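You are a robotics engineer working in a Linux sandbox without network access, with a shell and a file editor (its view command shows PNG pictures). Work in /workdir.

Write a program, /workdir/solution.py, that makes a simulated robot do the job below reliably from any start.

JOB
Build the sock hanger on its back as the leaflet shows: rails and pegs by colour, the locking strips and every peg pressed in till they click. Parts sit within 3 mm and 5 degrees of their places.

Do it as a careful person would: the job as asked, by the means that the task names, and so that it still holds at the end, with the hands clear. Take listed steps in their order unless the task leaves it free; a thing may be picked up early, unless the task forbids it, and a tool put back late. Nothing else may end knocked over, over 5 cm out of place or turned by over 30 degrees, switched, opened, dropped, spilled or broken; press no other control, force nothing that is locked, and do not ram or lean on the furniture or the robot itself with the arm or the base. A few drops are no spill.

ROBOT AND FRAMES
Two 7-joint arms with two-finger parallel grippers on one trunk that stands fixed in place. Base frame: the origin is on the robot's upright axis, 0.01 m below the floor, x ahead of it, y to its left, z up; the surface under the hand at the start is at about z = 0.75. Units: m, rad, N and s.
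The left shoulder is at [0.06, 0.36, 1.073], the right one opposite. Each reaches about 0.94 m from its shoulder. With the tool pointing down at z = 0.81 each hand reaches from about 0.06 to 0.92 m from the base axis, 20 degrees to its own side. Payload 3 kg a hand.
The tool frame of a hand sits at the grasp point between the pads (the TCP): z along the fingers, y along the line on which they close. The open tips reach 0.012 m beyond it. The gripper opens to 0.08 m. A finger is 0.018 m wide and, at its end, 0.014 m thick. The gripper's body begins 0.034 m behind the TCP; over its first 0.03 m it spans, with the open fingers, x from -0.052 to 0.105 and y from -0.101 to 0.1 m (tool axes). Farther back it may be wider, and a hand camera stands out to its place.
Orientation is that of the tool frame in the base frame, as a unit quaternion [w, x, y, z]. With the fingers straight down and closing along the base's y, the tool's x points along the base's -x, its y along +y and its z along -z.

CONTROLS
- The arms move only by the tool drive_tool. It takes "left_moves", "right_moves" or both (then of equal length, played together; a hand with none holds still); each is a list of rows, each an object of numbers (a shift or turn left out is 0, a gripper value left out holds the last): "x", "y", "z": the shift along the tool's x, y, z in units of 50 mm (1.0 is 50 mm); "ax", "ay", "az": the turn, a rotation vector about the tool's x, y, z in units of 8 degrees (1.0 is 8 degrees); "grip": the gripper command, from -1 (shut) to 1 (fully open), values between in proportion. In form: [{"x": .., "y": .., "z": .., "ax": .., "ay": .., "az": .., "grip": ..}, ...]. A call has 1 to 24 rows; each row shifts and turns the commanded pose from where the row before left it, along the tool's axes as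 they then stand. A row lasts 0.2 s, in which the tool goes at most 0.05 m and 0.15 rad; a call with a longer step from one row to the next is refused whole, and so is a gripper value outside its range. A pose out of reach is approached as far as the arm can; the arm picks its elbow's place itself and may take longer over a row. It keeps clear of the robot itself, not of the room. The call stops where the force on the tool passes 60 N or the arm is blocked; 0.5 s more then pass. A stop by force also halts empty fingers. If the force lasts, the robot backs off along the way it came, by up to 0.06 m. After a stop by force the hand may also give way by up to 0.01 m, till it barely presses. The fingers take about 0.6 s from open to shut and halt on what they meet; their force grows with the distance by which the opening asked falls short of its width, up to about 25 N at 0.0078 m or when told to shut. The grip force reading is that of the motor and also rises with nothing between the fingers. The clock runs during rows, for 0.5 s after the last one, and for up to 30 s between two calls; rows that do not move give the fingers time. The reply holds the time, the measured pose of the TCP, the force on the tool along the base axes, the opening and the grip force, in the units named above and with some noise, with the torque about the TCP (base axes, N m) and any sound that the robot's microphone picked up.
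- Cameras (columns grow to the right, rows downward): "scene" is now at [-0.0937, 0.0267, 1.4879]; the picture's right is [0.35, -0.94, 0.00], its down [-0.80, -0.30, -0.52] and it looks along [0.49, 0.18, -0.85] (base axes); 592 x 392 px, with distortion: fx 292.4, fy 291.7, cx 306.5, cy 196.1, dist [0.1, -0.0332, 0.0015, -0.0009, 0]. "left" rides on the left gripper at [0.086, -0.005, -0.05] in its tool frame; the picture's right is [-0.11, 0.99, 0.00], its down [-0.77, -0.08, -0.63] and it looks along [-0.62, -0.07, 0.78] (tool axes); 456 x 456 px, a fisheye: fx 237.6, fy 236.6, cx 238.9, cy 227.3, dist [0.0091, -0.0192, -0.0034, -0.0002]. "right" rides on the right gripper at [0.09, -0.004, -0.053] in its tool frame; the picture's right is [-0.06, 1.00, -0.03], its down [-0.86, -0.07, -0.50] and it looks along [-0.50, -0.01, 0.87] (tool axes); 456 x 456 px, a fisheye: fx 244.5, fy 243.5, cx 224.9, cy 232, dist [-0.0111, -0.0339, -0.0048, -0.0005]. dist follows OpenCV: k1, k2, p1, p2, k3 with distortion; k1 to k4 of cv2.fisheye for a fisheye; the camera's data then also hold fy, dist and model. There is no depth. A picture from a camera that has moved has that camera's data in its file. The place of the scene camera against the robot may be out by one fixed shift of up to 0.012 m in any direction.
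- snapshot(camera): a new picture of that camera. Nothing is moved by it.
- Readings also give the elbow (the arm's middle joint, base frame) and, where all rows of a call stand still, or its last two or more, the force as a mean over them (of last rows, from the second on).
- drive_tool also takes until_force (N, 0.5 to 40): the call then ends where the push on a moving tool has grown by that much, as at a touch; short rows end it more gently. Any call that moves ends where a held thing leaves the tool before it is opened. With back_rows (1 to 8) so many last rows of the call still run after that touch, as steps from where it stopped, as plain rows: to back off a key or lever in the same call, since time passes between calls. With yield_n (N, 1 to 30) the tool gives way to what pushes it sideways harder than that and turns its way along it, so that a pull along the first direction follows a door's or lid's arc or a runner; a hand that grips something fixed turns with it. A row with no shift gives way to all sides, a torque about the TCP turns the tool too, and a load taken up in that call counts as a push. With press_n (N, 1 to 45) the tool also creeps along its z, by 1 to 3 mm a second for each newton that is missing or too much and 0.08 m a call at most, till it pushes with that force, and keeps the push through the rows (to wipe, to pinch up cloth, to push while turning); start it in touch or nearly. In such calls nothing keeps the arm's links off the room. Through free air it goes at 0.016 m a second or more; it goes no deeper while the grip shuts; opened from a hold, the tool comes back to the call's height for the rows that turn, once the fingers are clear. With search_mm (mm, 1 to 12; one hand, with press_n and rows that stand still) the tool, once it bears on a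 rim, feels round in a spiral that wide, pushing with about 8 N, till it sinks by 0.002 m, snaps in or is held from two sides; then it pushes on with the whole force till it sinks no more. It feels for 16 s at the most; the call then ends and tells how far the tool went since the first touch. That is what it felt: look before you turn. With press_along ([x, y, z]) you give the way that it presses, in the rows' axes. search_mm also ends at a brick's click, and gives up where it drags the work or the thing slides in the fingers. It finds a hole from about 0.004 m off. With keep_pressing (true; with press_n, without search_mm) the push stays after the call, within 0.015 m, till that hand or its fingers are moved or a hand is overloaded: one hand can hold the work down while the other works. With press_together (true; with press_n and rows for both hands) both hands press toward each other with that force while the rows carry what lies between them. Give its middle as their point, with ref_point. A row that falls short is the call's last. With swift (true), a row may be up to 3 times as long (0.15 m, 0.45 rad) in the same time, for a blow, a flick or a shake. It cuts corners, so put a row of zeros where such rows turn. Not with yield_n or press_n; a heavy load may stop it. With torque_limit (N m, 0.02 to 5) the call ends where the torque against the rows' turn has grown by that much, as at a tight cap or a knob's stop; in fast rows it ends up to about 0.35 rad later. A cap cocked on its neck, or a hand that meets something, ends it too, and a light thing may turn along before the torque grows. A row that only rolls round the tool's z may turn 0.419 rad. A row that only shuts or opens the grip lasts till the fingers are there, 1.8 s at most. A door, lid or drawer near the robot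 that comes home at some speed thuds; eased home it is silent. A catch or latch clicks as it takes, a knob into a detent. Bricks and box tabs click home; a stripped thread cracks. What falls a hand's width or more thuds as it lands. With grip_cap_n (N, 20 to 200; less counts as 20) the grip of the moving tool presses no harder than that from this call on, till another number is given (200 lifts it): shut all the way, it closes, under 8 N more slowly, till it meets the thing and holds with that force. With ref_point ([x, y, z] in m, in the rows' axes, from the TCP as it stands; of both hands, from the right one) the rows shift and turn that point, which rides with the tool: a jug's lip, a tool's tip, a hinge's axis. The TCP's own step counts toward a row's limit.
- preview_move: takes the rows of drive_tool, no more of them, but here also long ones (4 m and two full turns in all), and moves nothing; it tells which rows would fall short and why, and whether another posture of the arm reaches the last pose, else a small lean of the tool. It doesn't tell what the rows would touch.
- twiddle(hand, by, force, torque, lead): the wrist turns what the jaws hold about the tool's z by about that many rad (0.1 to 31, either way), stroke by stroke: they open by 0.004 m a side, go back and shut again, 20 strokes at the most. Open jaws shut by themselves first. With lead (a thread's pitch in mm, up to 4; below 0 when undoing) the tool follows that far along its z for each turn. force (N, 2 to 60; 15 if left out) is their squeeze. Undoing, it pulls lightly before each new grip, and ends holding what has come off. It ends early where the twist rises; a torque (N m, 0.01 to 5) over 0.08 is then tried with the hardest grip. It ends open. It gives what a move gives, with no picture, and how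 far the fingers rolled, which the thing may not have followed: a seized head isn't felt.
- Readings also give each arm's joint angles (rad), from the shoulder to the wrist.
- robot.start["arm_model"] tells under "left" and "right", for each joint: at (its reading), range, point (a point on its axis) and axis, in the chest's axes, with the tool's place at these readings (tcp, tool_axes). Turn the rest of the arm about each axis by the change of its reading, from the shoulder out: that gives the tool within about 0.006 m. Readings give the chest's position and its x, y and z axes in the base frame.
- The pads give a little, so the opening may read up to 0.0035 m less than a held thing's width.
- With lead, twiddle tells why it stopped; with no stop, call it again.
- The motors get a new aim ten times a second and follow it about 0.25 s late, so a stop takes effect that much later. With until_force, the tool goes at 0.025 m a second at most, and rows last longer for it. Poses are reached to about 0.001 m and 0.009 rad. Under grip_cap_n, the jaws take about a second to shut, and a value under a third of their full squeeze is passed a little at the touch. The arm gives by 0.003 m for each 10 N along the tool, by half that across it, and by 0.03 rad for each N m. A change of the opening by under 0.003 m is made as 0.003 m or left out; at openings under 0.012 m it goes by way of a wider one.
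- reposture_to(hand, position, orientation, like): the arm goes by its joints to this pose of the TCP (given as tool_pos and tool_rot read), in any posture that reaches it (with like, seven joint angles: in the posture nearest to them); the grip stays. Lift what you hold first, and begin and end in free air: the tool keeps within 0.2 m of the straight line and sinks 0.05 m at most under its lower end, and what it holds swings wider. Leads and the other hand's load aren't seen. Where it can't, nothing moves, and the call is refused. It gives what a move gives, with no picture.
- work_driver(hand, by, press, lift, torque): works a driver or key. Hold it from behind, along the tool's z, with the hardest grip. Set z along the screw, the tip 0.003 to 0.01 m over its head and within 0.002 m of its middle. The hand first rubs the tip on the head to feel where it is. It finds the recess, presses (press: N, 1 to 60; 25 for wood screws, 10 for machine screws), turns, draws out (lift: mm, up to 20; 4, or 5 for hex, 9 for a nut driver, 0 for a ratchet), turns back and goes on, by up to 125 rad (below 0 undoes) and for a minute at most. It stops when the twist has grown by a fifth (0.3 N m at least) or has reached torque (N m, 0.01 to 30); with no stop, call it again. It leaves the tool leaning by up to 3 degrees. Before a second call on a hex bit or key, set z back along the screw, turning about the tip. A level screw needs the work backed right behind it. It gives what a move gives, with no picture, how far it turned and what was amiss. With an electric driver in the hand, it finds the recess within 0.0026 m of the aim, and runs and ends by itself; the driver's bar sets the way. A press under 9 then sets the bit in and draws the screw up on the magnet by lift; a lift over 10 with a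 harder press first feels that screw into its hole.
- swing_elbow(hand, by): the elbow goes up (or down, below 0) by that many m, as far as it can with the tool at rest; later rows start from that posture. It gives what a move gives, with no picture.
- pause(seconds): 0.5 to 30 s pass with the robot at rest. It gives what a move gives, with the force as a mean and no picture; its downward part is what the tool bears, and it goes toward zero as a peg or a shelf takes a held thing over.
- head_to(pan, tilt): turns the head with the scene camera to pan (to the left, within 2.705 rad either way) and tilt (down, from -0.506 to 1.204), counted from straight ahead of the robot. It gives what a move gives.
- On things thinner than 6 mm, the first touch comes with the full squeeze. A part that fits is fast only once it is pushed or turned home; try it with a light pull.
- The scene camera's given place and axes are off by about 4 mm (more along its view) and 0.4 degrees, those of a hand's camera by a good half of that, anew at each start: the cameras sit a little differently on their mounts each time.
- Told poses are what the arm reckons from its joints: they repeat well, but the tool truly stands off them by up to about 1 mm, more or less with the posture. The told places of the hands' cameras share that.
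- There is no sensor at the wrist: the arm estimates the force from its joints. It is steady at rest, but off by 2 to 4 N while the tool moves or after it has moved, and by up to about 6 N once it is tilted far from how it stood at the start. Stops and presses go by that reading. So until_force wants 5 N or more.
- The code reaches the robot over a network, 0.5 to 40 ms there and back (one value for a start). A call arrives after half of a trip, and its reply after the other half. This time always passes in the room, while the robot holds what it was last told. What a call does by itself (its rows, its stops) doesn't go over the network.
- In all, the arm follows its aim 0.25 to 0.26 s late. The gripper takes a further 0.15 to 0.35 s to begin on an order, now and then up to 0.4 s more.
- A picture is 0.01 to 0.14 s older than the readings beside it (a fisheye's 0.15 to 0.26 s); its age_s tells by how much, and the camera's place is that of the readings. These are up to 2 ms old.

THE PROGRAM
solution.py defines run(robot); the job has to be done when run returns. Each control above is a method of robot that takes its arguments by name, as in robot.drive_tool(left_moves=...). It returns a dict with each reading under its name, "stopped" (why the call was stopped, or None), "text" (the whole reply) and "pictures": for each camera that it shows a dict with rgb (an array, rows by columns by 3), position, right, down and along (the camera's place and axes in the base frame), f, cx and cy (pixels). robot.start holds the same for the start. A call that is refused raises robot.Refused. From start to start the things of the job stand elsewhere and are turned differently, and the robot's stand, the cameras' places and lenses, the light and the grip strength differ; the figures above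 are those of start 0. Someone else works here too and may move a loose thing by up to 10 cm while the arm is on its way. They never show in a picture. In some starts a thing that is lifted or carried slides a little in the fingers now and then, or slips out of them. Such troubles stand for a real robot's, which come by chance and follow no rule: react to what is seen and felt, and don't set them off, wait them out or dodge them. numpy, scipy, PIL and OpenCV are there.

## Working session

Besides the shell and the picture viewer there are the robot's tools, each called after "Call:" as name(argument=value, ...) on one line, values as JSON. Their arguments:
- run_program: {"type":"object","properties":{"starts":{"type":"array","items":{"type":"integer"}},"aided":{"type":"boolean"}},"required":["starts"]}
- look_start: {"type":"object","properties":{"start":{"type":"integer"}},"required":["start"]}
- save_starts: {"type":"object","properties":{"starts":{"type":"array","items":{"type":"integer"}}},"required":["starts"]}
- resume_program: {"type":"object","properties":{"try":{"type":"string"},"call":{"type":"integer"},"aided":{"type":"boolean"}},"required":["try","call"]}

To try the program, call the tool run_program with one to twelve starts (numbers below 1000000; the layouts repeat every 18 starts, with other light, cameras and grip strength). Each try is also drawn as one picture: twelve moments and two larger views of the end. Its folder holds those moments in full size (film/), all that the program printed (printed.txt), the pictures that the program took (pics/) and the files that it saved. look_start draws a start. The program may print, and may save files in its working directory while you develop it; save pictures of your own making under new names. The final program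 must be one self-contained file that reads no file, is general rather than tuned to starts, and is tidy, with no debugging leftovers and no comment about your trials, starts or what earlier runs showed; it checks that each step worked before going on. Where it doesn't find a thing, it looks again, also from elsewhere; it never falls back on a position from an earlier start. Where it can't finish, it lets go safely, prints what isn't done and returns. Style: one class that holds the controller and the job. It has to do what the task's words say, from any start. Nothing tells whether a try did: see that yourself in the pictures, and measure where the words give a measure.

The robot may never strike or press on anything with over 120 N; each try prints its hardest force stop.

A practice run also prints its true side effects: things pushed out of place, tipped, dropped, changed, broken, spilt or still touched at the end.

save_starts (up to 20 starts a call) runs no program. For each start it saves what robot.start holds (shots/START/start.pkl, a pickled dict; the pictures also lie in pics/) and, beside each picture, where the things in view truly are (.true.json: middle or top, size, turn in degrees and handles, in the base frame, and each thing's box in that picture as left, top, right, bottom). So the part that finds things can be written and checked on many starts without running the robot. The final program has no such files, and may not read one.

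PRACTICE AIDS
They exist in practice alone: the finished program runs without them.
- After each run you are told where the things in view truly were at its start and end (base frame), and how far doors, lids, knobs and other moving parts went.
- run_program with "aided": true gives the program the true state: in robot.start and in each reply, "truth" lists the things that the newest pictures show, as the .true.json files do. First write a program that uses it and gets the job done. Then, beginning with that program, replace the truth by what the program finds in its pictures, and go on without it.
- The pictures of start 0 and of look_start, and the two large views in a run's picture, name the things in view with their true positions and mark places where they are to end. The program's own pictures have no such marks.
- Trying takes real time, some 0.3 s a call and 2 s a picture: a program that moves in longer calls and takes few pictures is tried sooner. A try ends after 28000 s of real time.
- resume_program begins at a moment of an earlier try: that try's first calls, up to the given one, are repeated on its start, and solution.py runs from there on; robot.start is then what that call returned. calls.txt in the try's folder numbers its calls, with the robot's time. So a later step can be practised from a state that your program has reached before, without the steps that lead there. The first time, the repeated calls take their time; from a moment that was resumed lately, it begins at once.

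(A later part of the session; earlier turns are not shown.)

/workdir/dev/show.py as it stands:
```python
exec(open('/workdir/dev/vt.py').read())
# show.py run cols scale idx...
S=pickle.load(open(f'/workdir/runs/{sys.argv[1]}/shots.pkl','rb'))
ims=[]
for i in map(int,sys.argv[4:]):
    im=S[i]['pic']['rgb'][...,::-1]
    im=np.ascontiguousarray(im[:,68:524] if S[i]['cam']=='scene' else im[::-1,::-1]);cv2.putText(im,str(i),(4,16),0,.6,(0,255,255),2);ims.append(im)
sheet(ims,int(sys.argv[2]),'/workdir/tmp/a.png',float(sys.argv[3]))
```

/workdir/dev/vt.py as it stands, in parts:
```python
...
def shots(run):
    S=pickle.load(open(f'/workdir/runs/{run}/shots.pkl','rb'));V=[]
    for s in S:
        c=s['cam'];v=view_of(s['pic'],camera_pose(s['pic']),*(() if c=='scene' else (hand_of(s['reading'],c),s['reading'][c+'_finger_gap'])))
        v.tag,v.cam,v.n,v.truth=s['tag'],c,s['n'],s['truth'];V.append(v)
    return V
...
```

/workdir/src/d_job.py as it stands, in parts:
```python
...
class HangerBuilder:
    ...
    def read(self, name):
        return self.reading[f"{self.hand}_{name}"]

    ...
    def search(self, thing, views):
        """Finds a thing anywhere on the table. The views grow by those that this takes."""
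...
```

```bash
cd /workdir && python3 dev/tr.py 025_start58 282 112
```

```text
282 r 2 523.9 -114.7 790.9 y -16.7 L0.3 0.4 F [-0.4 0.8 6.0] g11.6 32.6  | [-1. 0.5 -0.1] t0/0.3
283 r 2 524.1 -114.5 790.8 y -16.7 L-0.1 0.6 F [-0.5 2.4 12.4] g11.6 32.7  | [-1.1 0.3 0.] t0/0.3
284 r 2 524.0 -114.8 790.8 y -16.2 L0.2 0.3 F [-0.3 2.2 16.6] g11.6 32.7  | [-1.1 0.6 0.] t0/0.2
285 r 2 523.3 -114.9 791.0 y -16.2 L0.1 0.2 F [-0.3 1.7 -0.5] g11.6 33.5  | [-1.4 0.6 -0.2] t0/0.1
 pushed yellow peg 8 -1.2 False first touch [0.1 0.3 6.1]
286 r 3 523.1 -115.1 807.6 y -16.2 L0.1 0.2 F [-0.7 1.1 -2.3] g11.6 32.7  | [-1. -0.1 0.2] t0/0.1
287 r 7 483.7 -76.4 842.8 y -16.2 L0.3 0.5 F [-0.5 1.2 0.0] g11.6 32.5  | [-0.7 0.3 0.] t0/0.3
288 snapshot right #54 line yellow peg 8
 fit yellow peg 1 v 1 at [483.6 -75.9 797.7] -16.1 d [-0.01 0.35 -0.04 -0.19 -0.02 0.59] sup 0.54 share 0.76 n 84
 fit white frame 10 v 1 at [513.4 -148.6 733.3] -16.5 d [-1.31 0. -0.59 -0.15 -0.07 0.36] sup 0.85 share 0.88 n 614
 fit yellow rail 1 v 1 at [521.2 -114.3 742.5] -16.7 d [-0.62 0.25 -0. -0. 0. 0.04] sup 0.95 share 0.97 n 72
 hold changed [-0.01 0.35 -0.04 -0.19 -0.02 0.59]
 swing -0.2
289 r 6 472.5 -100.3 822.3 y -17.2 L0.1 0.6 F [0.2 1.4 -0.3] g11.6 32.4  | [-1.4 -0.5 0.5] t0/0.3
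290 r 2 uf7 473.7 -100.2 798.3 y -16.9 L0.3 0.3 F [0.2 0.5 -0.5] g11.6 32.8 STOP  | [-0.6 -0.4 0.5] t0/0.1
291 r 2 473.0 -100.4 798.5 y -16.9 L0.5 0.2 F [0.3 0.8 3.8] g11.6 32.7  | [-1. -0.3 -0.7] t0/0.4
292 r 2 473.7 -100.3 798.3 y -16.6 L0.0 0.7 F [0.1 0.3 7.8] g11.6 32.5  | [-0.6 -0.2 -0.5] t0/0.4
293 r 2 474.0 -100.4 797.9 y -16.6 L0.1 0.6 F [-1.4 -1.0 14.6] g11.6 32.2  | [-0.9 -0.2 -0.1] t0/0.3
294 r 2 474.1 -100.3 797.7 y -17.1 L0.4 0.3 F [-1.0 -1.6 19.0] g11.6 32.4  | [-1. -0.4 0.1] t0/0.2
295 r 2 474.2 -100.2 797.6 y -16.7 L0.6 0.3 F [-0.6 -3.1 24.1] g11.6 32.6  | [-1.1 -0.6 0.2] t0/0.5
296 r 2 474.1 -99.9 797.6 y -16.8 L0.6 0.1 F [-0.2 -2.6 30.4] g11.6 32.9  | [-0.9 -0.8 0.3] t0/0.5
297 r 2 474.4 -99.8 797.5 y -16.9 L0.3 0.5 F [1.2 -2.7 34.6] g11.6 32.7  | [-1.1 -1. 0.3] t0/0.2
298 r 2 474.2 -100.1 797.3 y -16.9 L0.4 0.4 F [1.6 -2.5 38.7] g11.6 32.8  | [-1. -0.6 0.5] t0/0.2
299 r 2 474.1 -100.2 797.2 y -16.4 L0.5 0.3 F [1.9 -3.7 45.7] g11.6 32.8  | [-1. -0.5 0.6] t0/0.4
300 r 2 474.2 -99.7 797.1 y -16.7 L0.2 0.5 F [1.7 -4.0 50.4] g11.6 32.5  | [-0.9 -1. -0.3] t0/0.2
301 r 5 473.2 -100.3 797.6 y -16.8 L-0.1 0.9 F [0.1 0.1 -0.4] g11.6 32.9  | [-1. -0.3 0.2] t1/0.7
 pushed yellow peg 8 5.0 False first touch [0.2 0.3 6.2]
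302 r 2 473.2 -100.1 805.2 y -16.8 L-0.1 0.9 F [0.2 -0.2 -3.5] g11.6 32.6  | [-1. -0.5 0.6] t1/0.7
303 r 7 480.2 -76.6 844.2 y -16.4 L0.5 0.1 F [1.3 0.1 -1.8] g11.6 32.7  | [-1.2 -0.2 0.6] t0/0.4
304 snapshot right #55 line yellow peg 8
 fit yellow peg 1 v 1 at [480.5 -76. 799.1] -16.2 d [0.01 0.07 0.02 0.09 0.01 0.18] sup 0.08 share 0.49 n 85
 fit white frame 10 v 1 at [512. -137.4 730.8] -16.6 d [-4.53 10.29 -3.13 0.54 0.03 -0.13] sup 0.06 share 0.18 n 633
305 r 11 522.9 -144.2 933.8 y 24.7 L0.4 0.0 F [0.1 0.3 0.8] g11.6 33.1  | [-0.7 0.2 0.] t0/0.3
306 snapshot right #56 line yellow peg 8
-- search white frame
 fit white frame 10 v 1 at [511.2 -128.7 733.4] -18.6 d [0.39 -0.6 -0.44 -0.06 0.08 -1.09] sup 0.67 share 0.80 n 732
 hold changed [-0. -0. 0. 0. -0. -0.]
307 r 11 474.6 -74.5 822.2 y -18.8 L-0.1 0.3 F [-0.1 2.5 0.1] g11.6 33.2  | [-0.6 -0. 0.6] t0/0.2
308 r 2 uf7 475.2 -73.9 799.0 y -18.8 L0.3 0.3 F [1.4 1.6 -0.6] g11.6 33.0 STOP  | [-1. -0.8 0.8] t0/0.1
309 r 2 475.2 -73.7 798.9 y -18.9 L0.3 0.4 F [1.4 -0.2 6.7] g11.6 32.8  | [-0.9 -1. 0.9] t0/0.1
310 r 2 475.3 -73.5 798.9 y -18.9 L0.2 0.5 F [0.3 -0.7 10.7] g11.6 31.8  | [-1.2 -0.3 0.9] t0/0.2
311 r 2 475.0 -73.2 798.9 y -18.9 L0.3 0.3 F [0.8 -1.2 15.0] g11.6 32.2  | [-0.9 -0.5 0.9] t0/0.1
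312 r 2 473.9 -73.3 799.0 y -18.9 L0.2 0.4 F [1.4 1.6 -0.7] g11.6 32.5  | [-0.8 -0.3 0.8] t0/0.1
 pushed yellow peg 8 6.7 False first touch [0.4 -0.1 6.8]
 swing 39.8
313 r 2 475.1 -73.6 807.5 y -18.9 L0.2 0.4 F [3.2 1.2 -1.0] g11.6 32.6  | [5.3 -0.1 0.8] t0/39.8
314 r 2 475.0 -73.6 816.6 y -18.9 L0.2 0.4 F [1.5 1.9 -0.3] g11.6 32.6  | [5.4 -0.1 0.8] t0/39.8
-- set down yellow peg 8
315 r 18 601.3 166.9 792.0 y 66.0 L-0.0 -4.6 F [1.0 1.0 0.0] g11.6 32.8  | [5.8 -0. 0.7] t5/34.8
316 r 1 uf7 601.5 166.3 778.3 y 66.0 L-0.0 -4.5 F [0.5 0.0 0.2] g11.6 32.8 STOP  | [5.6 0. 0.2] t5/34.9
317 r 1 601.5 166.2 778.3 y 66.0 L-0.0 -4.5 F [0.3 0.1 -0.1] g29.6 0.1 
318 r 5 600.1 162.8 827.8 y 66.0 L-0.0 -4.6 F [-0.1 1.9 0.6] g29.6 0.0 
-- LOST yellow peg 8
319 r 11 590.4 153.3 864.5 y 95.3 L0.3 10.4 F [-1.2 0.2 0.2] g79.9 0.0 
320 snapshot right #57 lost yellow peg 8
321 r 14 598.8 150.9 864.1 y 43.3 L-0.4 0.0 F [0.8 -0.2 0.2] g79.9 0.1 
322 snapshot right #58 lost yellow peg 8
323 r 14 600.8 141.7 863.3 y -8.2 L0.2 10.4 F [1.8 0.9 -0.6] g79.9 0.0 
324 snapshot right #59 lost yellow peg 8
 fit white frame 10 v 3 at [510.5 -127.4 733.8] -18.6 d [-1.09 1.04 -0.04 0.12 -0.03 -0.02] sup 0.79 share 0.87 n 282
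 fit wood block 9 v 3 at [454.5 -446.4 733.9] -55.3 d [0. -0. 0. 0. 0. 0.] sup 0.00 share 0.00 n 0
325 snapshot scene #60 lost yellow peg 8
 fit yellow peg 1 v 3 at [570.4 129.1 737.5] -90.7 d [-2.13 -0.63 -3.14 -0.01 0.02 -0.71] sup 0.21 share 0.39 n 203
 fit yellow peg 1 v 3 at [566.4 126.9 732.3] -89.3 d [0.08 -4.63 -8.39 -22.1 -0.95 0.7] sup 0.56 share 0.67 n 282
 fit yellow peg 1 v 3 at [566.6 126.9 732.1] -89.1 d [3. -4.45 -8.32 -21.23 -9.41 -0.74] sup 0.56 share 0.66 n 282
 fit yellow peg 1 v 3 at [566.2 126.9 732.5] -89.6 d [-2.8 -4.79 -7.96 -22.93 7.36 2.23] sup 0.53 share 0.65 n 283
 fit yellow peg 1 v 3 at [571.8 126.9 732.9] 86.7 d [-0.11 -0.79 -7.81 0.02 -0. -3.35] sup 0.27 share 0.45 n 196
 fit yellow peg 1 v 3 at [572.6 125.9 734.5] 86.7 d [-1.06 -1.61 -6.2 -4.57 5.09 -3.28] sup 0.13 share 0.42 n 204
 fit yellow peg 1 v 3 at [572.9 125.3 734.7] 87.3 d [0.81 -1.94 -6.01 -5.82 -1.89 -3.17] sup 0.27 share 0.43 n 214
 fit yellow peg 1 v 3 at [572. 126.4 734.5] 86.2 d [-3.15 -0.98 -5.92 -2.62 12.97 -3.59] sup 0.08 share 0.42 n 204
 fit yellow peg 1 v 3 at [570. 126.7 736.4] -88.6 d [0.3 -1.03 -8.44 -0.1 0.09 1.37] sup 0.65 share 0.80 n 279
 fit yellow peg 1 v 3 at [569.6 127.6 737.1] -88.4 d [-0.57 -1.41 -7.74 -2.31 2.02 1.61] sup 0.68 share 0.84 n 288
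 fit yellow peg 1 v 3 at [569.6 127.6 737.1] -88.4 d [1.56 -1.38 -7.75 -2.26 -6.76 1.47] sup 0.72 share 0.84 n 288
 fit yellow peg 1 v 3 at [569.7 127.1 736.9] -88.6 d [-2.31 -1.27 -7.82 -1.52 9.8 1.5] sup 0.55 share 0.80 n 267
 fit yellow peg 1 v 3 at [570.6 126. 733.9] 92.5 d [-1.02 0.41 -10.94 -0.05 0.01 2.47] sup 0.26 share 0.36 n 264
 fit yellow peg 1 v 3 at [570.9 126.5 734.3] 92.9 d [-0.54 0.1 -10.59 -1.95 5.24 2.92] sup 0.31 share 0.40 n 257
 fit yellow peg 1 v 3 at [569.7 126.3 736.] 87.9 d [1.66 1.27 -8.82 -2.44 0.06 -2.28] sup 0.26 share 0.40 n 238
 fit yellow peg 1 v 3 at [569.7 126.3 735.3] 87.8 d [-3.13 1.34 -9.25 -0.31 15.57 -2.23] sup 0.32 share 0.43 n 248
 fit yellow peg 1 v 3 at [570.4 129.1 737.2] -90.9 d [-2.07 -0.56 5.5 -0.01 -0.01 -0.89] sup 0.21 share 0.40 n 203
 fit yellow peg 1 v 3 at [566.6 126.9 732.] -89.0 d [0.07 -4.36 0.36 -20.77 -0.59 0.95] sup 0.55 share 0.65 n 282
 fit yellow peg 1 v 3 at [566.7 126.9 732.] -89.0 d [1.61 -4.32 0.41 -20.68 -9.22 -0.6] sup 0.53 share 0.64 n 282
 fit yellow peg 1 v 3 at [566.4 126.9 732.3] -89.4 d [-1.43 -4.58 0.68 -21.76 7.68 2.33] sup 0.54 share 0.66 n 282
 fit yellow peg 1 v 3 at [571.8 126.8 732.5] 86.8 d [-0.17 -0.84 0.81 0.02 -0.01 -3.23] sup 0.30 share 0.46 n 197
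 fit yellow peg 1 v 3 at [571.8 125.3 733.8] 86.5 d [-1.75 -0.81 2.08 -2.02 5.64 -3.48] sup 0.23 share 0.40 n 204
 fit yellow peg 1 v 3 at [572.9 126. 735.1] 85.9 d [0.06 -1.95 3.38 -6.16 5.34 -4.61] sup 0.17 share 0.31 n 223
 fit yellow peg 1 v 3 at [572.2 125.5 733.7] 88.7 d [-2.8 -1.18 2.36 -4.54 17.02 -0.91] sup 0.17 share 0.27 n 305
 fit yellow peg 1 v 3 at [570. 126.7 736.4] -88.6 d [0.31 -1.03 0.51 -0.1 0.09 1.37] sup 0.65 share 0.80 n 279
 fit yellow peg 1 v 3 at [569.6 127.6 737.] -88.4 d [-0.57 -1.36 1.13 -2.02 1.98 1.61] sup 0.68 share 0.84 n 288
 fit yellow peg 1 v 3 at [569.6 127.6 737.1] -88.3 d [0.14 -1.4 1.18 -2.41 -6.71 1.48] sup 0.71 share 0.84 n 288
 fit yellow peg 1 v 3 at [569.8 127.4 736.6] -88.5 d [-1.22 -1.15 0.82 -0.78 10.27 1.56] sup 0.64 share 0.84 n 275
 fit yellow peg 1 v 3 at [570.5 126. 733.8] 92.0 d [-1.01 0.54 -2.12 -0.04 0. 2.] sup 0.25 share 0.35 n 257
 fit yellow peg 1 v 3 at [569.8 126.3 735.7] 88.0 d [-0.75 1.23 -0.22 -1.37 8.11 -2.01] sup 0.33 share 0.43 n 266
 fit yellow peg 1 v 3 at [569.9 126.2 735.6] 88.4 d [0.19 1.08 -0.32 -3.48 0.34 -1.83] sup 0.34 share 0.40 n 267
 fit yellow peg 1 v 3 at [571. 126.9 732.9] 92.6 d [-1.54 0.02 -2.89 -3.49 11.1 2.9] sup 0.29 share 0.38 n 250
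 found 1 [569.62 127.61 737.05 0.08 3.42 -88.34]
-- take yellow peg 8 left 0.95 [-16. 0. 14.41 0. 0. 0.] gap 37.6 to None
326 r 24 278.5 -702.1 1036.7 y -60.7 L-0.8 0.9 F [-1.2 -0.1 -0.7] g79.9 0.1 
327 r 6 251.4 -775.2 1044.5 y -65.3 L0.1 -0.1 F [-0.5 1.1 -0.2] g79.9 0.0 
328 l 24 571.2 140.4 802.6 y -88.7 L-2.1 2.1 F [0.7 -0.3 2.4] g38.0 0.0 
329 l 2 571.2 140.7 802.5 y -88.6 L-2.1 2.1 F [0.7 -0.6 2.5] g38.0 0.1 
330 snapshot left #61 take yellow peg 8
 fit yellow peg 1 v 1 at [569.4 129.3 736.3] -88.3 d [-1.7 -0.16 -0.81 0. 0.07 0.08] sup 0.81 share 0.90 n 115
331 l 2 571.2 143.7 789.6 y -88.1 L-2.1 2.1 F [-1.1 -3.0 1.0] g38.0 0.0 
332 l 1 uf12 569.7 144.9 751.5 y -88.2 L-2.1 2.7 F [-0.8 -0.6 -0.3] g38.0 0.1 
333 l 1 {'grip_cap_n': 36} 569.6 145.0 751.1 y -88.2 L-2.1 2.7 F [-0.8 -1.3 -0.4] g19.1 32.9 
334 l 3 569.5 145.2 766.9 y -88.2 L-2.1 2.7 F [-1.0 -1.3 0.0] g19.1 33.1 
-- hand over yellow peg 8
335 l 12 449.8 -7.9 953.4 y -89.9 L0.1 -44.9 F [0.6 -1.1 1.1] g19.1 33.2 
336 r 24 369.7 -379.2 1050.9 y 83.6 L3.1 -26.8 F [-0.3 0.2 1.0] g27.8 0.1 
337 r 19 447.6 -120.2 1055.2 y -179.8 L-44.7 -0.0 F [0.0 0.6 0.4] g27.8 0.0 
338 r 3 uf12 449.9 -37.0 970.4 y -179.5 L-44.6 0.4 F [-0.4 0.0 2.0] g27.8 0.1 
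339 r 1 {'grip_cap_n': 36} 449.8 -37.6 969.3 y -179.4 L-44.7 0.7 F [-0.4 -1.5 1.6] g11.7 32.4 
340 l 1 449.7 -7.5 953.5 y -90.1 L-0.0 -44.6 F [-0.9 -0.1 0.5] g40.1 0.0 
341 l 9 449.1 76.9 1038.0 y -90.1 L-0.0 -44.6 F [-1.0 -0.6 -0.2] g40.1 0.0 
342 l 24 277.0 696.4 1039.8 y 47.3 L-3.7 4.0 F [-1.5 -2.3 0.9] g40.1 0.1 
343 l 7 254.5 776.2 1040.3 y 64.9 L-0.1 -0.1 F [-0.9 -1.6 1.6] g40.1 0.0 
344 r 24 472.0 -47.8 895.2 y 37.7 L10.2 -7.8 F [0.5 1.4 -0.4] g11.6 31.7 
345 r 13 480.8 -51.8 848.9 y -18.5 L0.2 0.0 F [0.5 0.3 -0.2] g11.6 31.3  | [-0.9 1.3 2.4] t0/0.2
346 snapshot right #62 line yellow peg 8
 fit yellow peg 1 v 1 at [481. -52. 797.4] -18.9 d [-0.01 1.52 0. -0.24 0. 0.12] sup 0.16 share 0.70 n 108
 fit white frame 10 v 1 at [510.3 -128.3 733.4] -18.7 d [0.17 -0.98 -0.51 -0.08 -0.07 -0.11] sup 0.83 share 0.86 n 622
 fit yellow rail 1 v 1 at [519.6 -94.3 742.5] -19.0 d [0.06 0.05 -0. -0. 0. -0.09] sup 0.95 share 0.97 n 73
 hold changed [-0.01 1.52 0. -0.24 0. 0.12]
 swing -2.2
347 r 6 471.9 -79.0 829.8 y -18.6 L0.1 0.4 F [0.8 -0.2 0.3] g11.6 31.6  | [-0.9 -0.2 2.5] t0/0.3
348 r 2 uf7 471.8 -77.5 803.5 y -18.5 L0.0 0.5 F [0.6 -0.6 1.0] g11.6 31.9 STOP  | [-1. 0.3 2.8] t0/0.4
349 r 2 472.3 -78.0 803.4 y -18.5 L0.5 0.2 F [-0.1 -2.2 8.4] g11.6 31.9  | [-0.4 -0.1 2.9] t1/0.2
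350 r 2 472.2 -78.2 803.1 y -18.5 L0.7 0.2 F [-0.3 -1.5 13.6] g11.6 31.3  | [-0.4 0.1 3.2] t1/0.4
351 r 2 472.7 -77.9 803.1 y -18.4 L0.5 0.7 F [-2.1 -2.2 18.2] g11.6 31.4  | [-0.6 -0.3 3.2] t1/0.5
352 r 2 472.4 -77.4 803.1 y -18.8 L0.2 0.0 F [-2.1 -3.6 26.5] g11.6 31.7  | [-0.7 0.3 3.2] t0/0.1
353 r 2 472.4 -77.4 803.0 y -18.8 L0.4 -0.1 F [-2.1 -3.0 31.7] g11.6 31.7  | [-0.7 0.3 3.3] t0/0.2
354 r 2 473.3 -78.0 802.8 y -18.8 L0.5 0.4 F [-1.5 -2.3 38.0] g11.6 31.7  | [-0.3 -0.1 2.5] t1/0.4
355 r 2 473.2 -78.4 802.7 y -18.5 L0.9 0.0 F [1.5 -2.3 43.5] g11.6 31.6  | [-1.4 -0.1 2.6] t1/0.6
356 r 2 473.2 -78.1 802.0 y -18.5 L0.4 -0.1 F [4.9 -2.9 46.3] g11.6 31.3  | [-1.4 -0.3 3.3] t1/0.2
357 r 4 473.4 -78.4 802.2 y -18.5 L0.5 0.1 F [1.1 0.8 1.7] g11.6 31.7  | [-1.6 -0.1 4.1] t1/0.2
 pushed yellow peg 8 3.4 False first touch [-0.6 0.5 4.9]
358 r 2 473.3 -78.9 810.5 y -18.5 L0.5 0.1 F [1.3 0.9 -0.7] g11.6 31.8  | [-1.7 0.4 3.8] t1/0.2
359 r 7 479.9 -54.7 848.9 y -18.6 L0.7 0.2 F [-0.2 0.5 0.6] g11.6 31.3  | [-1.2 0.3 3.4] t2/0.4
360 snapshot right #63 line yellow peg 8
 fit yellow peg 1 v 1 at [480.1 -54.1 797.4] -18.9 d [-0.01 0.34 -0. -0.14 -0. 0.08] sup 0.06 share 0.68 n 84
 fit white frame 10 v 1 at [510.6 -127.9 733.4] -18.7 d [0.12 0.49 -0.49 -0.13 -0.06 0.01] sup 0.74 share 0.80 n 628
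 fit yellow rail 1 v 1 at [520.5 -94.5 742.5] -18.8 d [0.84 -0.35 0. 0. 0. 0.16] sup 0.99 share 1.00 n 72
 hold changed [-0.01 0.34 -0. -0.14 -0. 0.08]
361 r 6 474.8 -73.2 829.2 y -18.5 L0.6 0.1 F [0.4 -0.1 -0.3] g11.6 31.5  | [-1. -0.5 4.1] t1/0.1
362 r 2 uf7 474.9 -72.4 802.3 y -18.5 L0.6 0.1 F [0.1 0.3 2.4] g11.6 31.2 STOP  | [-1.1 -0.4 4.] t2/0.1
363 r 2 474.9 -73.3 802.2 y -18.4 L0.6 0.6 F [-0.2 0.5 6.7] g11.6 31.6  | [-1. -0.5 4.1] t2/0.5
364 r 2 475.1 -73.2 802.1 y -18.4 L0.6 0.6 F [-1.4 0.2 14.6] g11.6 31.9  | [-1.1 -0.6 4.2] t2/0.5
365 r 1 475.0 -74.4 802.2 y -18.5 L0.5 0.5 F [-0.8 0.4 1.8] g11.6 31.6  | [-1.1 -0.4 4.1] t2/0.4
 pushed yellow peg 8 3.5 False first touch [-0.2 1. 3.7]
 swing 2.8
366 r 2 475.2 -74.7 811.5 y -18.5 L0.4 0.6 F [0.3 1.7 0.4] g11.6 31.8  | [-1.4 -0.1 -1.4] t2/0.5
367 r 6 472.7 -78.3 824.0 y -18.4 L0.6 0.4 F [1.8 -0.1 0.1] g11.6 31.3  | [-0.8 -0.4 -1.9] t2/0.4
368 r 2 uf7 473.3 -78.1 802.0 y -18.4 L0.6 0.4 F [1.6 1.1 0.4] g11.6 31.9 STOP  | [-1.3 -0.8 -0.9] t2/0.4
369 r 2 473.2 -78.3 802.0 y -18.3 L0.7 0.5 F [1.3 1.9 5.0] g11.6 31.3  | [-1.3 -0.6 -0.9] t2/0.4
370 r 2 472.6 -78.6 802.0 y -18.3 L0.7 -0.2 F [1.1 3.2 12.3] g11.6 31.2  | [-1. -0.1 -0.9] t1/0.5
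371 r 2 473.1 -78.5 801.9 y -18.8 L0.4 0.2 F [0.0 2.5 17.6] g11.6 32.0  | [-1.3 -0.3 -0.8] t2/0.0
372 r 2 473.0 -79.3 801.9 y -18.8 L0.4 0.3 F [1.0 2.1 0.0] g11.6 31.1  | [-1.1 -0.5 -0.8] t2/0.2
 pushed yellow peg 8 8.5 False first touch [0.1 0.9 8.6]
373 r 2 472.8 -79.3 810.8 y -18.6 L0.3 0.2 F [1.3 0.7 0.2] g11.6 31.5  | [-1. -0.4 -1.7] t2/0.1
374 r 7 480.9 -54.9 843.5 y -18.8 L0.7 0.5 F [1.1 1.3 0.8] g11.6 31.3  | [-0.9 -0.9 -1.4] t2/0.4
375 snapshot right #64 line yellow peg 8
 fit yellow peg 1 v 1 at [481. -54.3 797.1] -19.0 d [-0.01 -0.04 -0. 0.1 -0. 0.04] sup 0.00 share 0.59 n 81
 fit white frame 10 v 1 at [510.7 -128. 733.3] -18.7 d [0.1 -0.04 -0.58 -0.1 -0.06 0.02] sup 0.73 share 0.82 n 612
 fit yellow rail 1 v 1 at [520.3 -95. 742.5] -18.8 d [-0.12 -0.51 -0. 0. 0. -0.02] sup 0.99 share 1.00 n 71
 hold changed [-0.01 -0.04 -0. 0.1 -0. 0.04]
376 r 6 474.4 -74.3 824.6 y -18.4 L0.5 0.1 F [0.1 1.2 -0.4] g11.6 31.6  | [-1.6 -0.5 -1.5] t2/0.1
377 r 2 uf7 474.8 -74.1 802.2 y -18.4 L0.5 0.1 F [0.8 1.3 0.2] g11.6 31.4 STOP  | [-0.9 -0.5 -1.1] t2/0.1
378 r 2 475.0 -73.6 802.1 y -18.4 L0.4 -0.1 F [-0.3 0.0 8.1] g11.6 31.0  | [-1.3 -0.1 -1.] t2/0.2
379 r 2 475.0 -73.4 802.1 y -18.4 L0.2 0.3 F [1.0 -0.4 12.2] g11.6 31.9  | [-1.2 -0.2 -1.] t2/0.2
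380 r 2 475.2 -73.7 802.0 y -18.8 L0.7 0.7 F [0.2 -0.8 17.6] g11.6 31.5  | [-1.4 -0.1 -0.9] t2/0.7
381 r 2 475.3 -73.6 802.2 y -18.9 L0.7 0.9 F [0.1 0.4 2.8] g11.6 31.3  | [-1.4 -0.3 -1.1] t2/0.8
 pushed yellow peg 8 8.6 False first touch [0.2 -0.2 8.8]
 swing 2.5
382 r 2 475.1 -73.5 810.6 y -18.9 L0.7 0.9 F [0.7 2.3 -0.2] g11.6 31.2  | [-1.1 -0.3 -1.6] t2/0.8
383 r 6 472.8 -79.1 824.7 y -18.4 L0.4 -0.1 F [-0.1 0.5 0.5] g11.6 31.6  | [-1. -0.5 -1.7] t1/0.2
384 r 2 uf7 472.9 -78.9 801.9 y -18.4 L0.4 -0.1 F [0.8 0.1 -0.4] g11.6 31.5 STOP  | [-1. -0.7 -0.9] t1/0.2
385 r 2 473.1 -79.3 801.8 y -18.4 L0.8 0.5 F [1.3 0.3 7.2] g11.6 31.6  | [-1.2 -0.5 -0.8] t2/0.6
386 r 2 473.0 -78.8 801.8 y -18.8 L0.3 0.2 F [0.5 -1.8 12.5] g11.6 32.0  | [-1. -0.8 -0.8] t2/0.0
387 r 2 473.2 -78.8 801.7 y -18.9 L0.3 0.5 F [0.7 -1.4 17.8] g11.6 31.5  | [-1.1 -0.9 -0.7] t2/0.4
388 r 2 473.2 -78.9 801.8 y -18.8 L0.2 0.7 F [0.6 -0.1 -0.2] g11.6 31.2  | [-1.1 -0.8 -0.8] t2/0.6
 pushed yellow peg 8 8.4 False first touch [-0. 0.5 8.6]
389 r 2 473.0 -79.1 810.5 y -18.8 L0.2 0.7 F [0.1 -0.4 -1.7] g11.6 31.8  | [-1. -0.5 -1.5] t2/0.6
390 r 7 480.7 -55.5 843.6 y -18.9 L0.5 0.5 F [0.2 0.2 0.7] g11.6 32.1  | [-0.8 -0.1 -1.6] t2/0.4
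391 snapshot right #65 line yellow peg 8
 fit yellow peg 1 v 1 at [480.6 -55.1 797.3] -19.2 d [-0. -0.09 -0. 0.31 0.01 -0.09] sup 0.01 share 0.65 n 110
 fit white frame 10 v 1 at [510.7 -127.9 733.2] -18.8 d [-0.02 0.08 -0.69 -0.25 -0.05 -0.08] sup 0.84 share 0.89 n 614
 fit yellow rail 1 v 1 at [519.8 -94.2 742.5] -19.0 d [-0.8 0.49 -0. -0. 0. -0.15] sup 0.99 share 1.00 n 71
 hold changed [-0. -0.09 -0. 0.31 0.01 -0.09]
392 r 6 474.8 -73.1 824.5 y -18.6 L0.3 0.2 F [1.9 0.3 1.0] g11.6 32.3  | [-0.9 -0.2 -1.5] t2/0.3
393 r 2 uf7 473.8 -72.4 802.1 y -18.6 L0.3 0.2 F [1.4 0.3 1.8] g11.6 31.7 STOP  | [-1. 0.1 -1.1] t2/0.3
```

```bash
cd /workdir && python3 dev/show.py 025_start58 3 1.3 53 54 55 && python3 dev/tr.py 025_start58 393 14 && python3 dev/tr.py 025_start58 277 6; python3 - <<'EOF'
import pickle
S=pickle.load(open('/workdir/runs/025_start58/shots.pkl','rb'))
for i in range(52,58):
    print(i,[(t['centre'],t['yaw'],t['tilt']) for t in S[i]['truth'] if 'frame' in t['name']])
EOF
```

```text
393 r 2 uf7 473.8 -72.4 802.1 y -18.6 L0.3 0.2 F [1.4 0.3 1.8] g11.6 31.7 STOP  | [-1. 0.1 -1.1] t2/0.3
394 r 2 474.6 -72.0 802.2 y -18.5 L0.1 0.0 F [1.1 0.7 7.9] g11.6 31.6  | [-0.7 -0.2 -1.2] t2/0.1
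395 r 2 475.0 -72.1 802.1 y -19.0 L0.2 0.5 F [1.6 -0.4 13.2] g11.6 31.6  | [-1. -0.2 -1.1] t2/0.4
396 r 2 474.8 -72.3 802.0 y -18.4 L0.4 0.4 F [0.4 0.6 18.2] g11.6 31.4  | [-0.9 -0. -1.] t2/0.5
397 r 2 474.9 -72.3 802.2 y -18.5 L0.0 0.5 F [0.8 0.3 1.2] g11.6 31.5  | [-1. 0. -1.2] t2/0.3
 pushed yellow peg 8 8.7 False first touch [-0.5 -0. 8.8]
 swing 2.8
398 r 2 474.6 -72.3 810.3 y -18.5 L0.0 0.5 F [-0.3 1.4 -0.5] g11.6 31.5  | [-0.7 0.1 -1.3] t2/0.3
399 r 6 474.3 -79.0 824.2 y -18.5 L0.3 0.4 F [0.7 -0.1 -1.0] g11.6 31.2  | [-1.3 -0.5 -1.2] t2/0.4
400 r 2 uf7 474.5 -78.2 801.0 y -18.5 L0.3 0.4 F [0.8 0.8 0.2] g11.6 32.1 STOP  | [-1.5 -0.3 -1.] t2/0.4
401 r 2 474.1 -78.4 800.9 y -18.9 L0.2 0.3 F [0.2 -0.4 5.0] g11.6 31.5  | [-1.3 0. -0.9] t2/0.2
402 r 2 474.3 -78.2 800.5 y -18.8 L0.4 -0.1 F [1.3 0.0 11.2] g11.6 32.1  | [-1.5 -0.3 -1.5] t2/0.4
403 r 2 474.8 -78.1 799.9 y -18.8 L-0.0 0.1 F [2.1 -1.2 15.7] g11.6 31.5  | [-0.9 -0.1 -0.9] t2/0.1
404 r 2 474.7 -78.0 799.9 y -18.8 L0.1 0.1 F [4.0 -3.1 21.9] g11.6 31.2  | [-0.8 -0.2 -0.9] t2/0.1
405 r 2 474.5 -78.2 799.8 y -18.8 L0.4 -0.1 F [5.7 -1.4 25.8] g11.6 31.7  | [-0.7 -0. -0.8] t1/0.4
406 r 2 474.6 -78.3 799.7 y -18.8 L0.5 0.1 F [7.1 -2.3 33.7] g11.6 31.4  | [-0.8 0. -0.7] t2/0.4
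277 r 6 523.4 -115.5 823.0 y -16.7 L0.2 0.0 F [2.3 0.3 1.1] g11.6 32.8  | [-1.4 0.2 -0.2] t0/0.4
278 r 2 uf7 523.7 -114.9 798.1 y -16.7 L0.2 0.5 F [1.8 1.2 0.4] g11.6 32.6 STOP  | [-0.5 -0.2 -0.3] t0/0.2
279 r 2 523.5 -114.8 798.0 y -16.7 L0.3 0.5 F [2.0 0.6 3.9] g11.6 33.1  | [-0.6 0.7 -0.2] t0/0.3
280 r 2 522.5 -115.7 792.6 y -16.6 L-0.2 0.3 F [1.0 1.1 -0.6] g11.6 32.9  | [-0.6 0.7 0.2] t0/0.2
281 r 2 523.7 -114.8 790.9 y -16.6 L0.3 0.4 F [0.7 1.7 1.2] g11.6 32.9  | [-0.8 0.7 -0.1] t0/0.3
282 r 2 523.9 -114.7 790.9 y -16.7 L0.3 0.4 F [-0.4 0.8 6.0] g11.6 32.6  | [-1. 0.5 -0.1] t0/0.3
52 [([0.515, -0.149, 0.747], -107.0, 0)]
53 [([0.514, -0.149, 0.747], -107.0, 0)]
54 [([0.513, -0.148, 0.747], -106.0, 0)]
55 [([0.51, -0.128, 0.747], -109.0, 0)]
56 [([0.51, -0.128, 0.747], -109.0, 0)]
57 [([0.51, -0.128, 0.747], -109.0, 0)]
```

View /workdir/tmp/a.png

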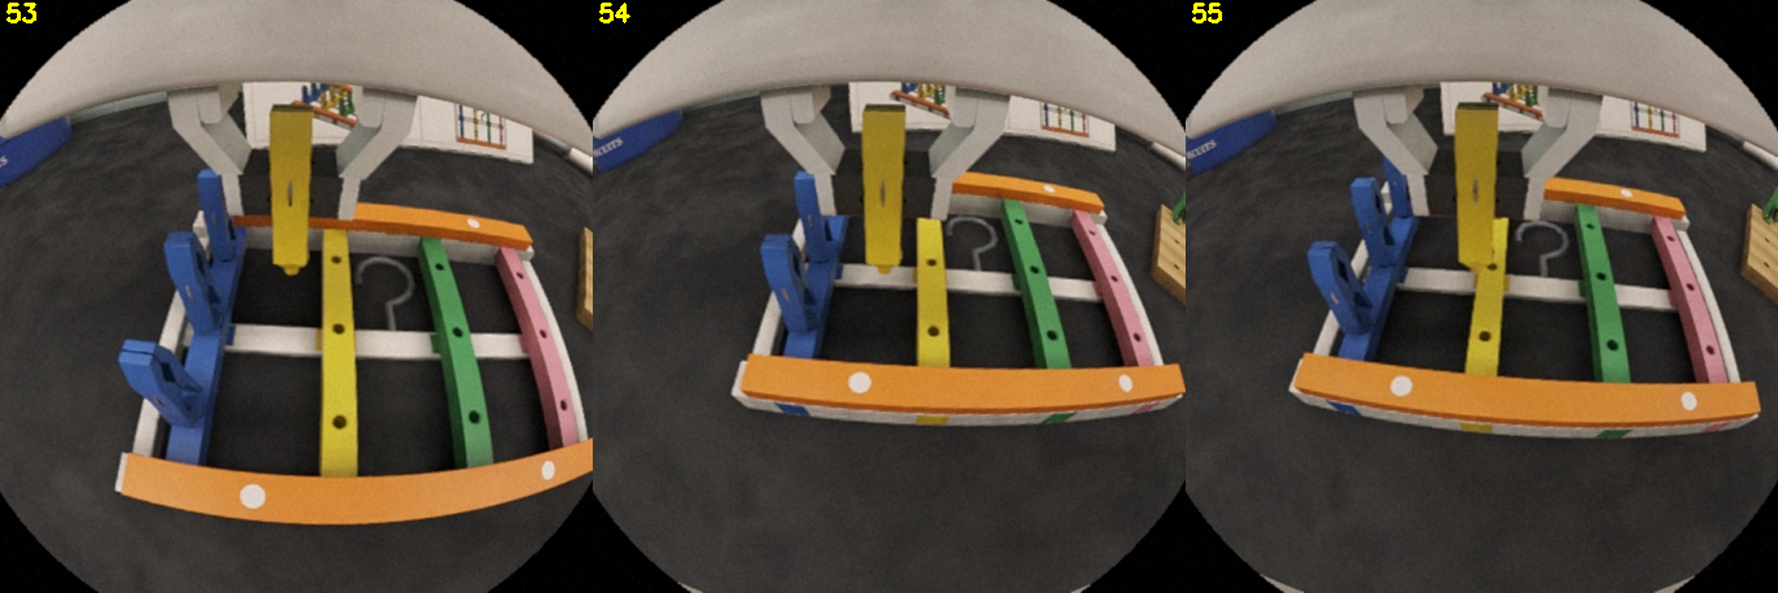

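```bash
cd /workdir && python3 dev/tr.py 025_start58 406 8; cat > tmp/sf.py <<'EOF'
import re,glob,sys
for f in sorted(glob.glob('/workdir/runs/02[3-9]_*/trace.txt')+glob.glob('/workdir/runs/0[3-9]*_*/trace.txt')):
    if len(sys.argv)>1 and sys.argv[1] not in f: continue
    L=open(f).read().split('\n');mx=0;out=[];lat=0
    for l in L:
        m=re.search(r'F \[(\S+), (\S+), (\S+)\]',l)
        if 'until_force' in l: mx=0
        elif m and float(m[3])>mx: mx=float(m[3]);lat=(float(m[1])**2+float(m[2])**2)**.5
        m=re.search(r'pushed (\w)\w* ?(\w)?.* (\S+) (True|False) first touch \[(.*)\]',l)
        if m and (m[4]=='True' or mx>25): out.append('%s%s%s%.0f/%.0f(%.1f)'%('' if m[4]=='True' else 'NO-',m[1],m[2] or '',mx,lat,float(m[5].split()[2])-float(m[3])))
    print(f.split('/')[3],*out)
EOF
python3 tmp/sf.py
```

```text
406 r 2 474.6 -78.3 799.7 y -18.8 L0.5 0.1 F [7.1 -2.3 33.7] g11.6 31.4  | [-0.8 0. -0.7] t2/0.4
407 r 2 474.7 -78.1 799.5 y -18.2 L0.2 0.5 F [7.1 -3.4 39.6] g11.6 31.2  | [-0.7 -0.1 -1.5] t2/0.4
408 r 2 472.2 -78.6 793.0 y -18.6 L-0.1 0.7 F [4.8 -0.1 28.7] g11.6 32.1 {'heard': 'snap'} | [-1.3 0.2 -1.] t2/0.6
409 r 3 471.9 -78.8 793.2 y -18.6 L-0.2 0.5 F [0.9 -0.3 1.3] g11.6 31.4  | [-0.8 -0.4 -1.2] t1/0.5
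 pushed yellow peg 8 -0.3 True first touch [0.5 0.5 7.7]
410 r 1 471.9 -78.8 793.2 y -18.6 L-0.2 0.5 F [0.4 -0.1 0.9] g19.6 0.1 
411 r 5 472.1 -78.5 842.9 y -18.6 L-0.2 0.5 F [0.3 -0.1 -0.7] g19.6 0.1 
== yellow peg 1
-- take yellow peg 1 right 0.81 [0. 0. 44.75 0. 0. 0.] gap 22.6 to yellow rail 0.052000000000000005 0
412 r 15 364.5 -443.7 836.2 y 22.1 L-0.0 -0.2 F [-0.4 0.4 0.2] g22.6 0.0 
413 snapshot right #66 take yellow peg 1
 fit wood block 9 v 1 at [454.3 -446.1 733.9] -55.4 d [-0.33 -0.04 0.04 -0.1 -0.08 -0.11] sup 0.94 share 0.98 n 108
023_start71 os35/8(1.6) os36/7(1.5) bp8/7(5.9) bp0/1(0.0) bp8/4(7.1) yp36/4(9.0) yp7/4(6.8) yp10/5(5.2) gp0/3(0.0) gp0/1(0.0) gp0/1(0.0) pp8/3(3.2) pp9/4(3.5) pp9/4(6.8)
024_start55 os16/1(1.2) os17/4(1.4) bp14/2(5.6) bp13/2(7.2) bp8/2(3.0) yp11/2(6.1) yp14/3(8.2) yp17/0(6.2) gp15/3(7.0) gp8/2(2.6) gp0/4(0.0) pp6/2(4.2) pp10/2(4.6) pp12/1(5.2)
024_start57 os26/2(1.6) os37/2(1.5) bp22/1(6.9) bp21/1(6.5) bp22/2(5.9) yp18/1(5.9) yp19/2(6.2) yp24/1(6.0) gp21/3(5.8) gp33/4(7.8) gp17/2(6.8) pp22/1(6.3) pp22/2(6.5) pp21/2(6.6)
024_start58 os34/1(1.3) os42/2(1.3) bp39/2(7.4) bp35/3(7.5) bp27/1(7.0) yp31/5(7.1) yp29/2(6.2) yp29/1(7.2) gp30/3(7.2) gp34/1(8.9) gp31/0(7.1) pp34/1(7.4) pp32/1(8.4)
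024_start59 os25/3(1.2) os12/8(1.2) bp16/3(5.6) bp20/1(6.3) bp22/7(6.2) yp15/4(3.8) yp25/7(7.1) yp20/2(6.3) gp20/2(6.4) gp21/4(5.3) gp21/8(7.3) pp20/4(5.2) pp18/7(7.5) pp30/3(7.9)
024_start60 os0/1(0.0) os37/3(1.4) bp35/1(8.7) bp24/3(6.7) bp26/1(8.8) yp27/2(8.8) yp20/1(8.3) yp25/3(8.8)
024_start61 os16/3(1.2) os0/2(0.0) bp7/2(3.3) bp0/3(0.0) bp8/3(6.1) yp11/1(6.6) yp16/3(7.0) yp10/1(6.6) gp7/1(6.5) gp0/2(0.0) gp7/3(6.6) pp0/2(0.0) pp13/3(6.1) pp8/2(5.7)
024_start62 os28/1(2.5) NO-os48/3(5.4) NO-os47/3(1.1) NO-os46/6(0.9) NO-os47/3(1.1) NO-os48/4(1.3) NO-os51/1(2.6) NO-os46/6(2.3) NO-os47/6(0.3) NO-os48/7(0.5) NO-os48/3(0.3) NO-os48/6(0.1) NO-os48/2(0.3) NO-os46/5(0.5) NO-os48/8(0.7) NO-os47/5(0.5) NO-os46/1(0.3) NO-os49/9(0.4) NO-os46/6(0.8) NO-os46/5(0.5) NO-os46/2(0.7) NO-os48/5(0.4) NO-os48/6(0.5) os37/3(14.6) bp10/0(2.9) bp9/1(2.1) bp9/2(4.2) yp27/4(9.0) yp12/0(3.0) yp0/2(-0.1) gp12/1(3.0) gp10/2(4.4) gp12/2(6.0) pp11/0(7.5) pp10/1(5.0) pp9/1(3.9)
024_start63
025_start58 f36/2(1.4) f40/2(1.7) bp28/1(7.1) bp29/2(7.2) bp29/6(7.6) NO-yp50/4(1.2) NO-yp46/6(1.5) yp40/8(8.0) yp35/5(7.2) yp29/3(7.0) NO-gp50/7(9.1) gp30/1(7.7) gp42/6(9.4) gp20/5(5.6) pp33/3(6.5) pp31/1(8.1) pp28/2(5.8)
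025_start64 os0/3(0.0) f16/3(1.5) bp23/2(6.2) bp17/2(6.0) bp17/3(6.4) yp27/4(7.8) yp18/1(4.0) yp37/0(10.0) gp16/1(6.8) gp19/5(6.2) gp20/3(6.0) pp19/4(6.9) pp29/3(6.9) pp23/1(7.2)
025_start65 os14/2(1.2) f16/3(1.6) bp33/3(10.7) bp28/2(9.9) bp26/4(8.6) yp27/1(9.7) yp25/2(8.7) yp26/1(8.5) gp38/3(9.7) gp32/4(9.7) gp34/2(10.8) pp18/2(7.8) pp27/1(9.1) pp33/2(11.4)
025_start67 os0/1(0.0) os0/2(0.0) bp9/3(7.2) bp6/2(6.5) bp15/1(7.6) yp10/0(7.2) yp11/1(6.2) yp14/1(7.5) gp12/1(7.1) gp8/1(6.9) gp0/1(0.0) pp8/1(5.6) pp14/2(6.0) pp8/1(6.8)
025_start68 os2/1(0.0) os2/1(0.0) bp20/2(6.8) bp20/2(6.1) bp20/1(5.0) yp42/4(10.2) yp20/3(5.4) yp32/3(7.4) gp26/1(7.4) gp44/3(11.5) gp45/2(11.6) pp18/1(6.9) pp16/1(5.2) pp30/4(7.7)
025_start76 f30/7(1.4) f31/4(1.2) bp22/1(6.3) bp20/1(6.9) bp23/3(5.8) yp16/2(4.3) yp26/3(7.3) yp24/2(6.1) gp18/1(5.3) gp28/4(6.0) gp22/2(5.8) pp17/4(5.0) pp20/2(6.3) NO-pp48/5(1.1) pp33/5(7.3)
```

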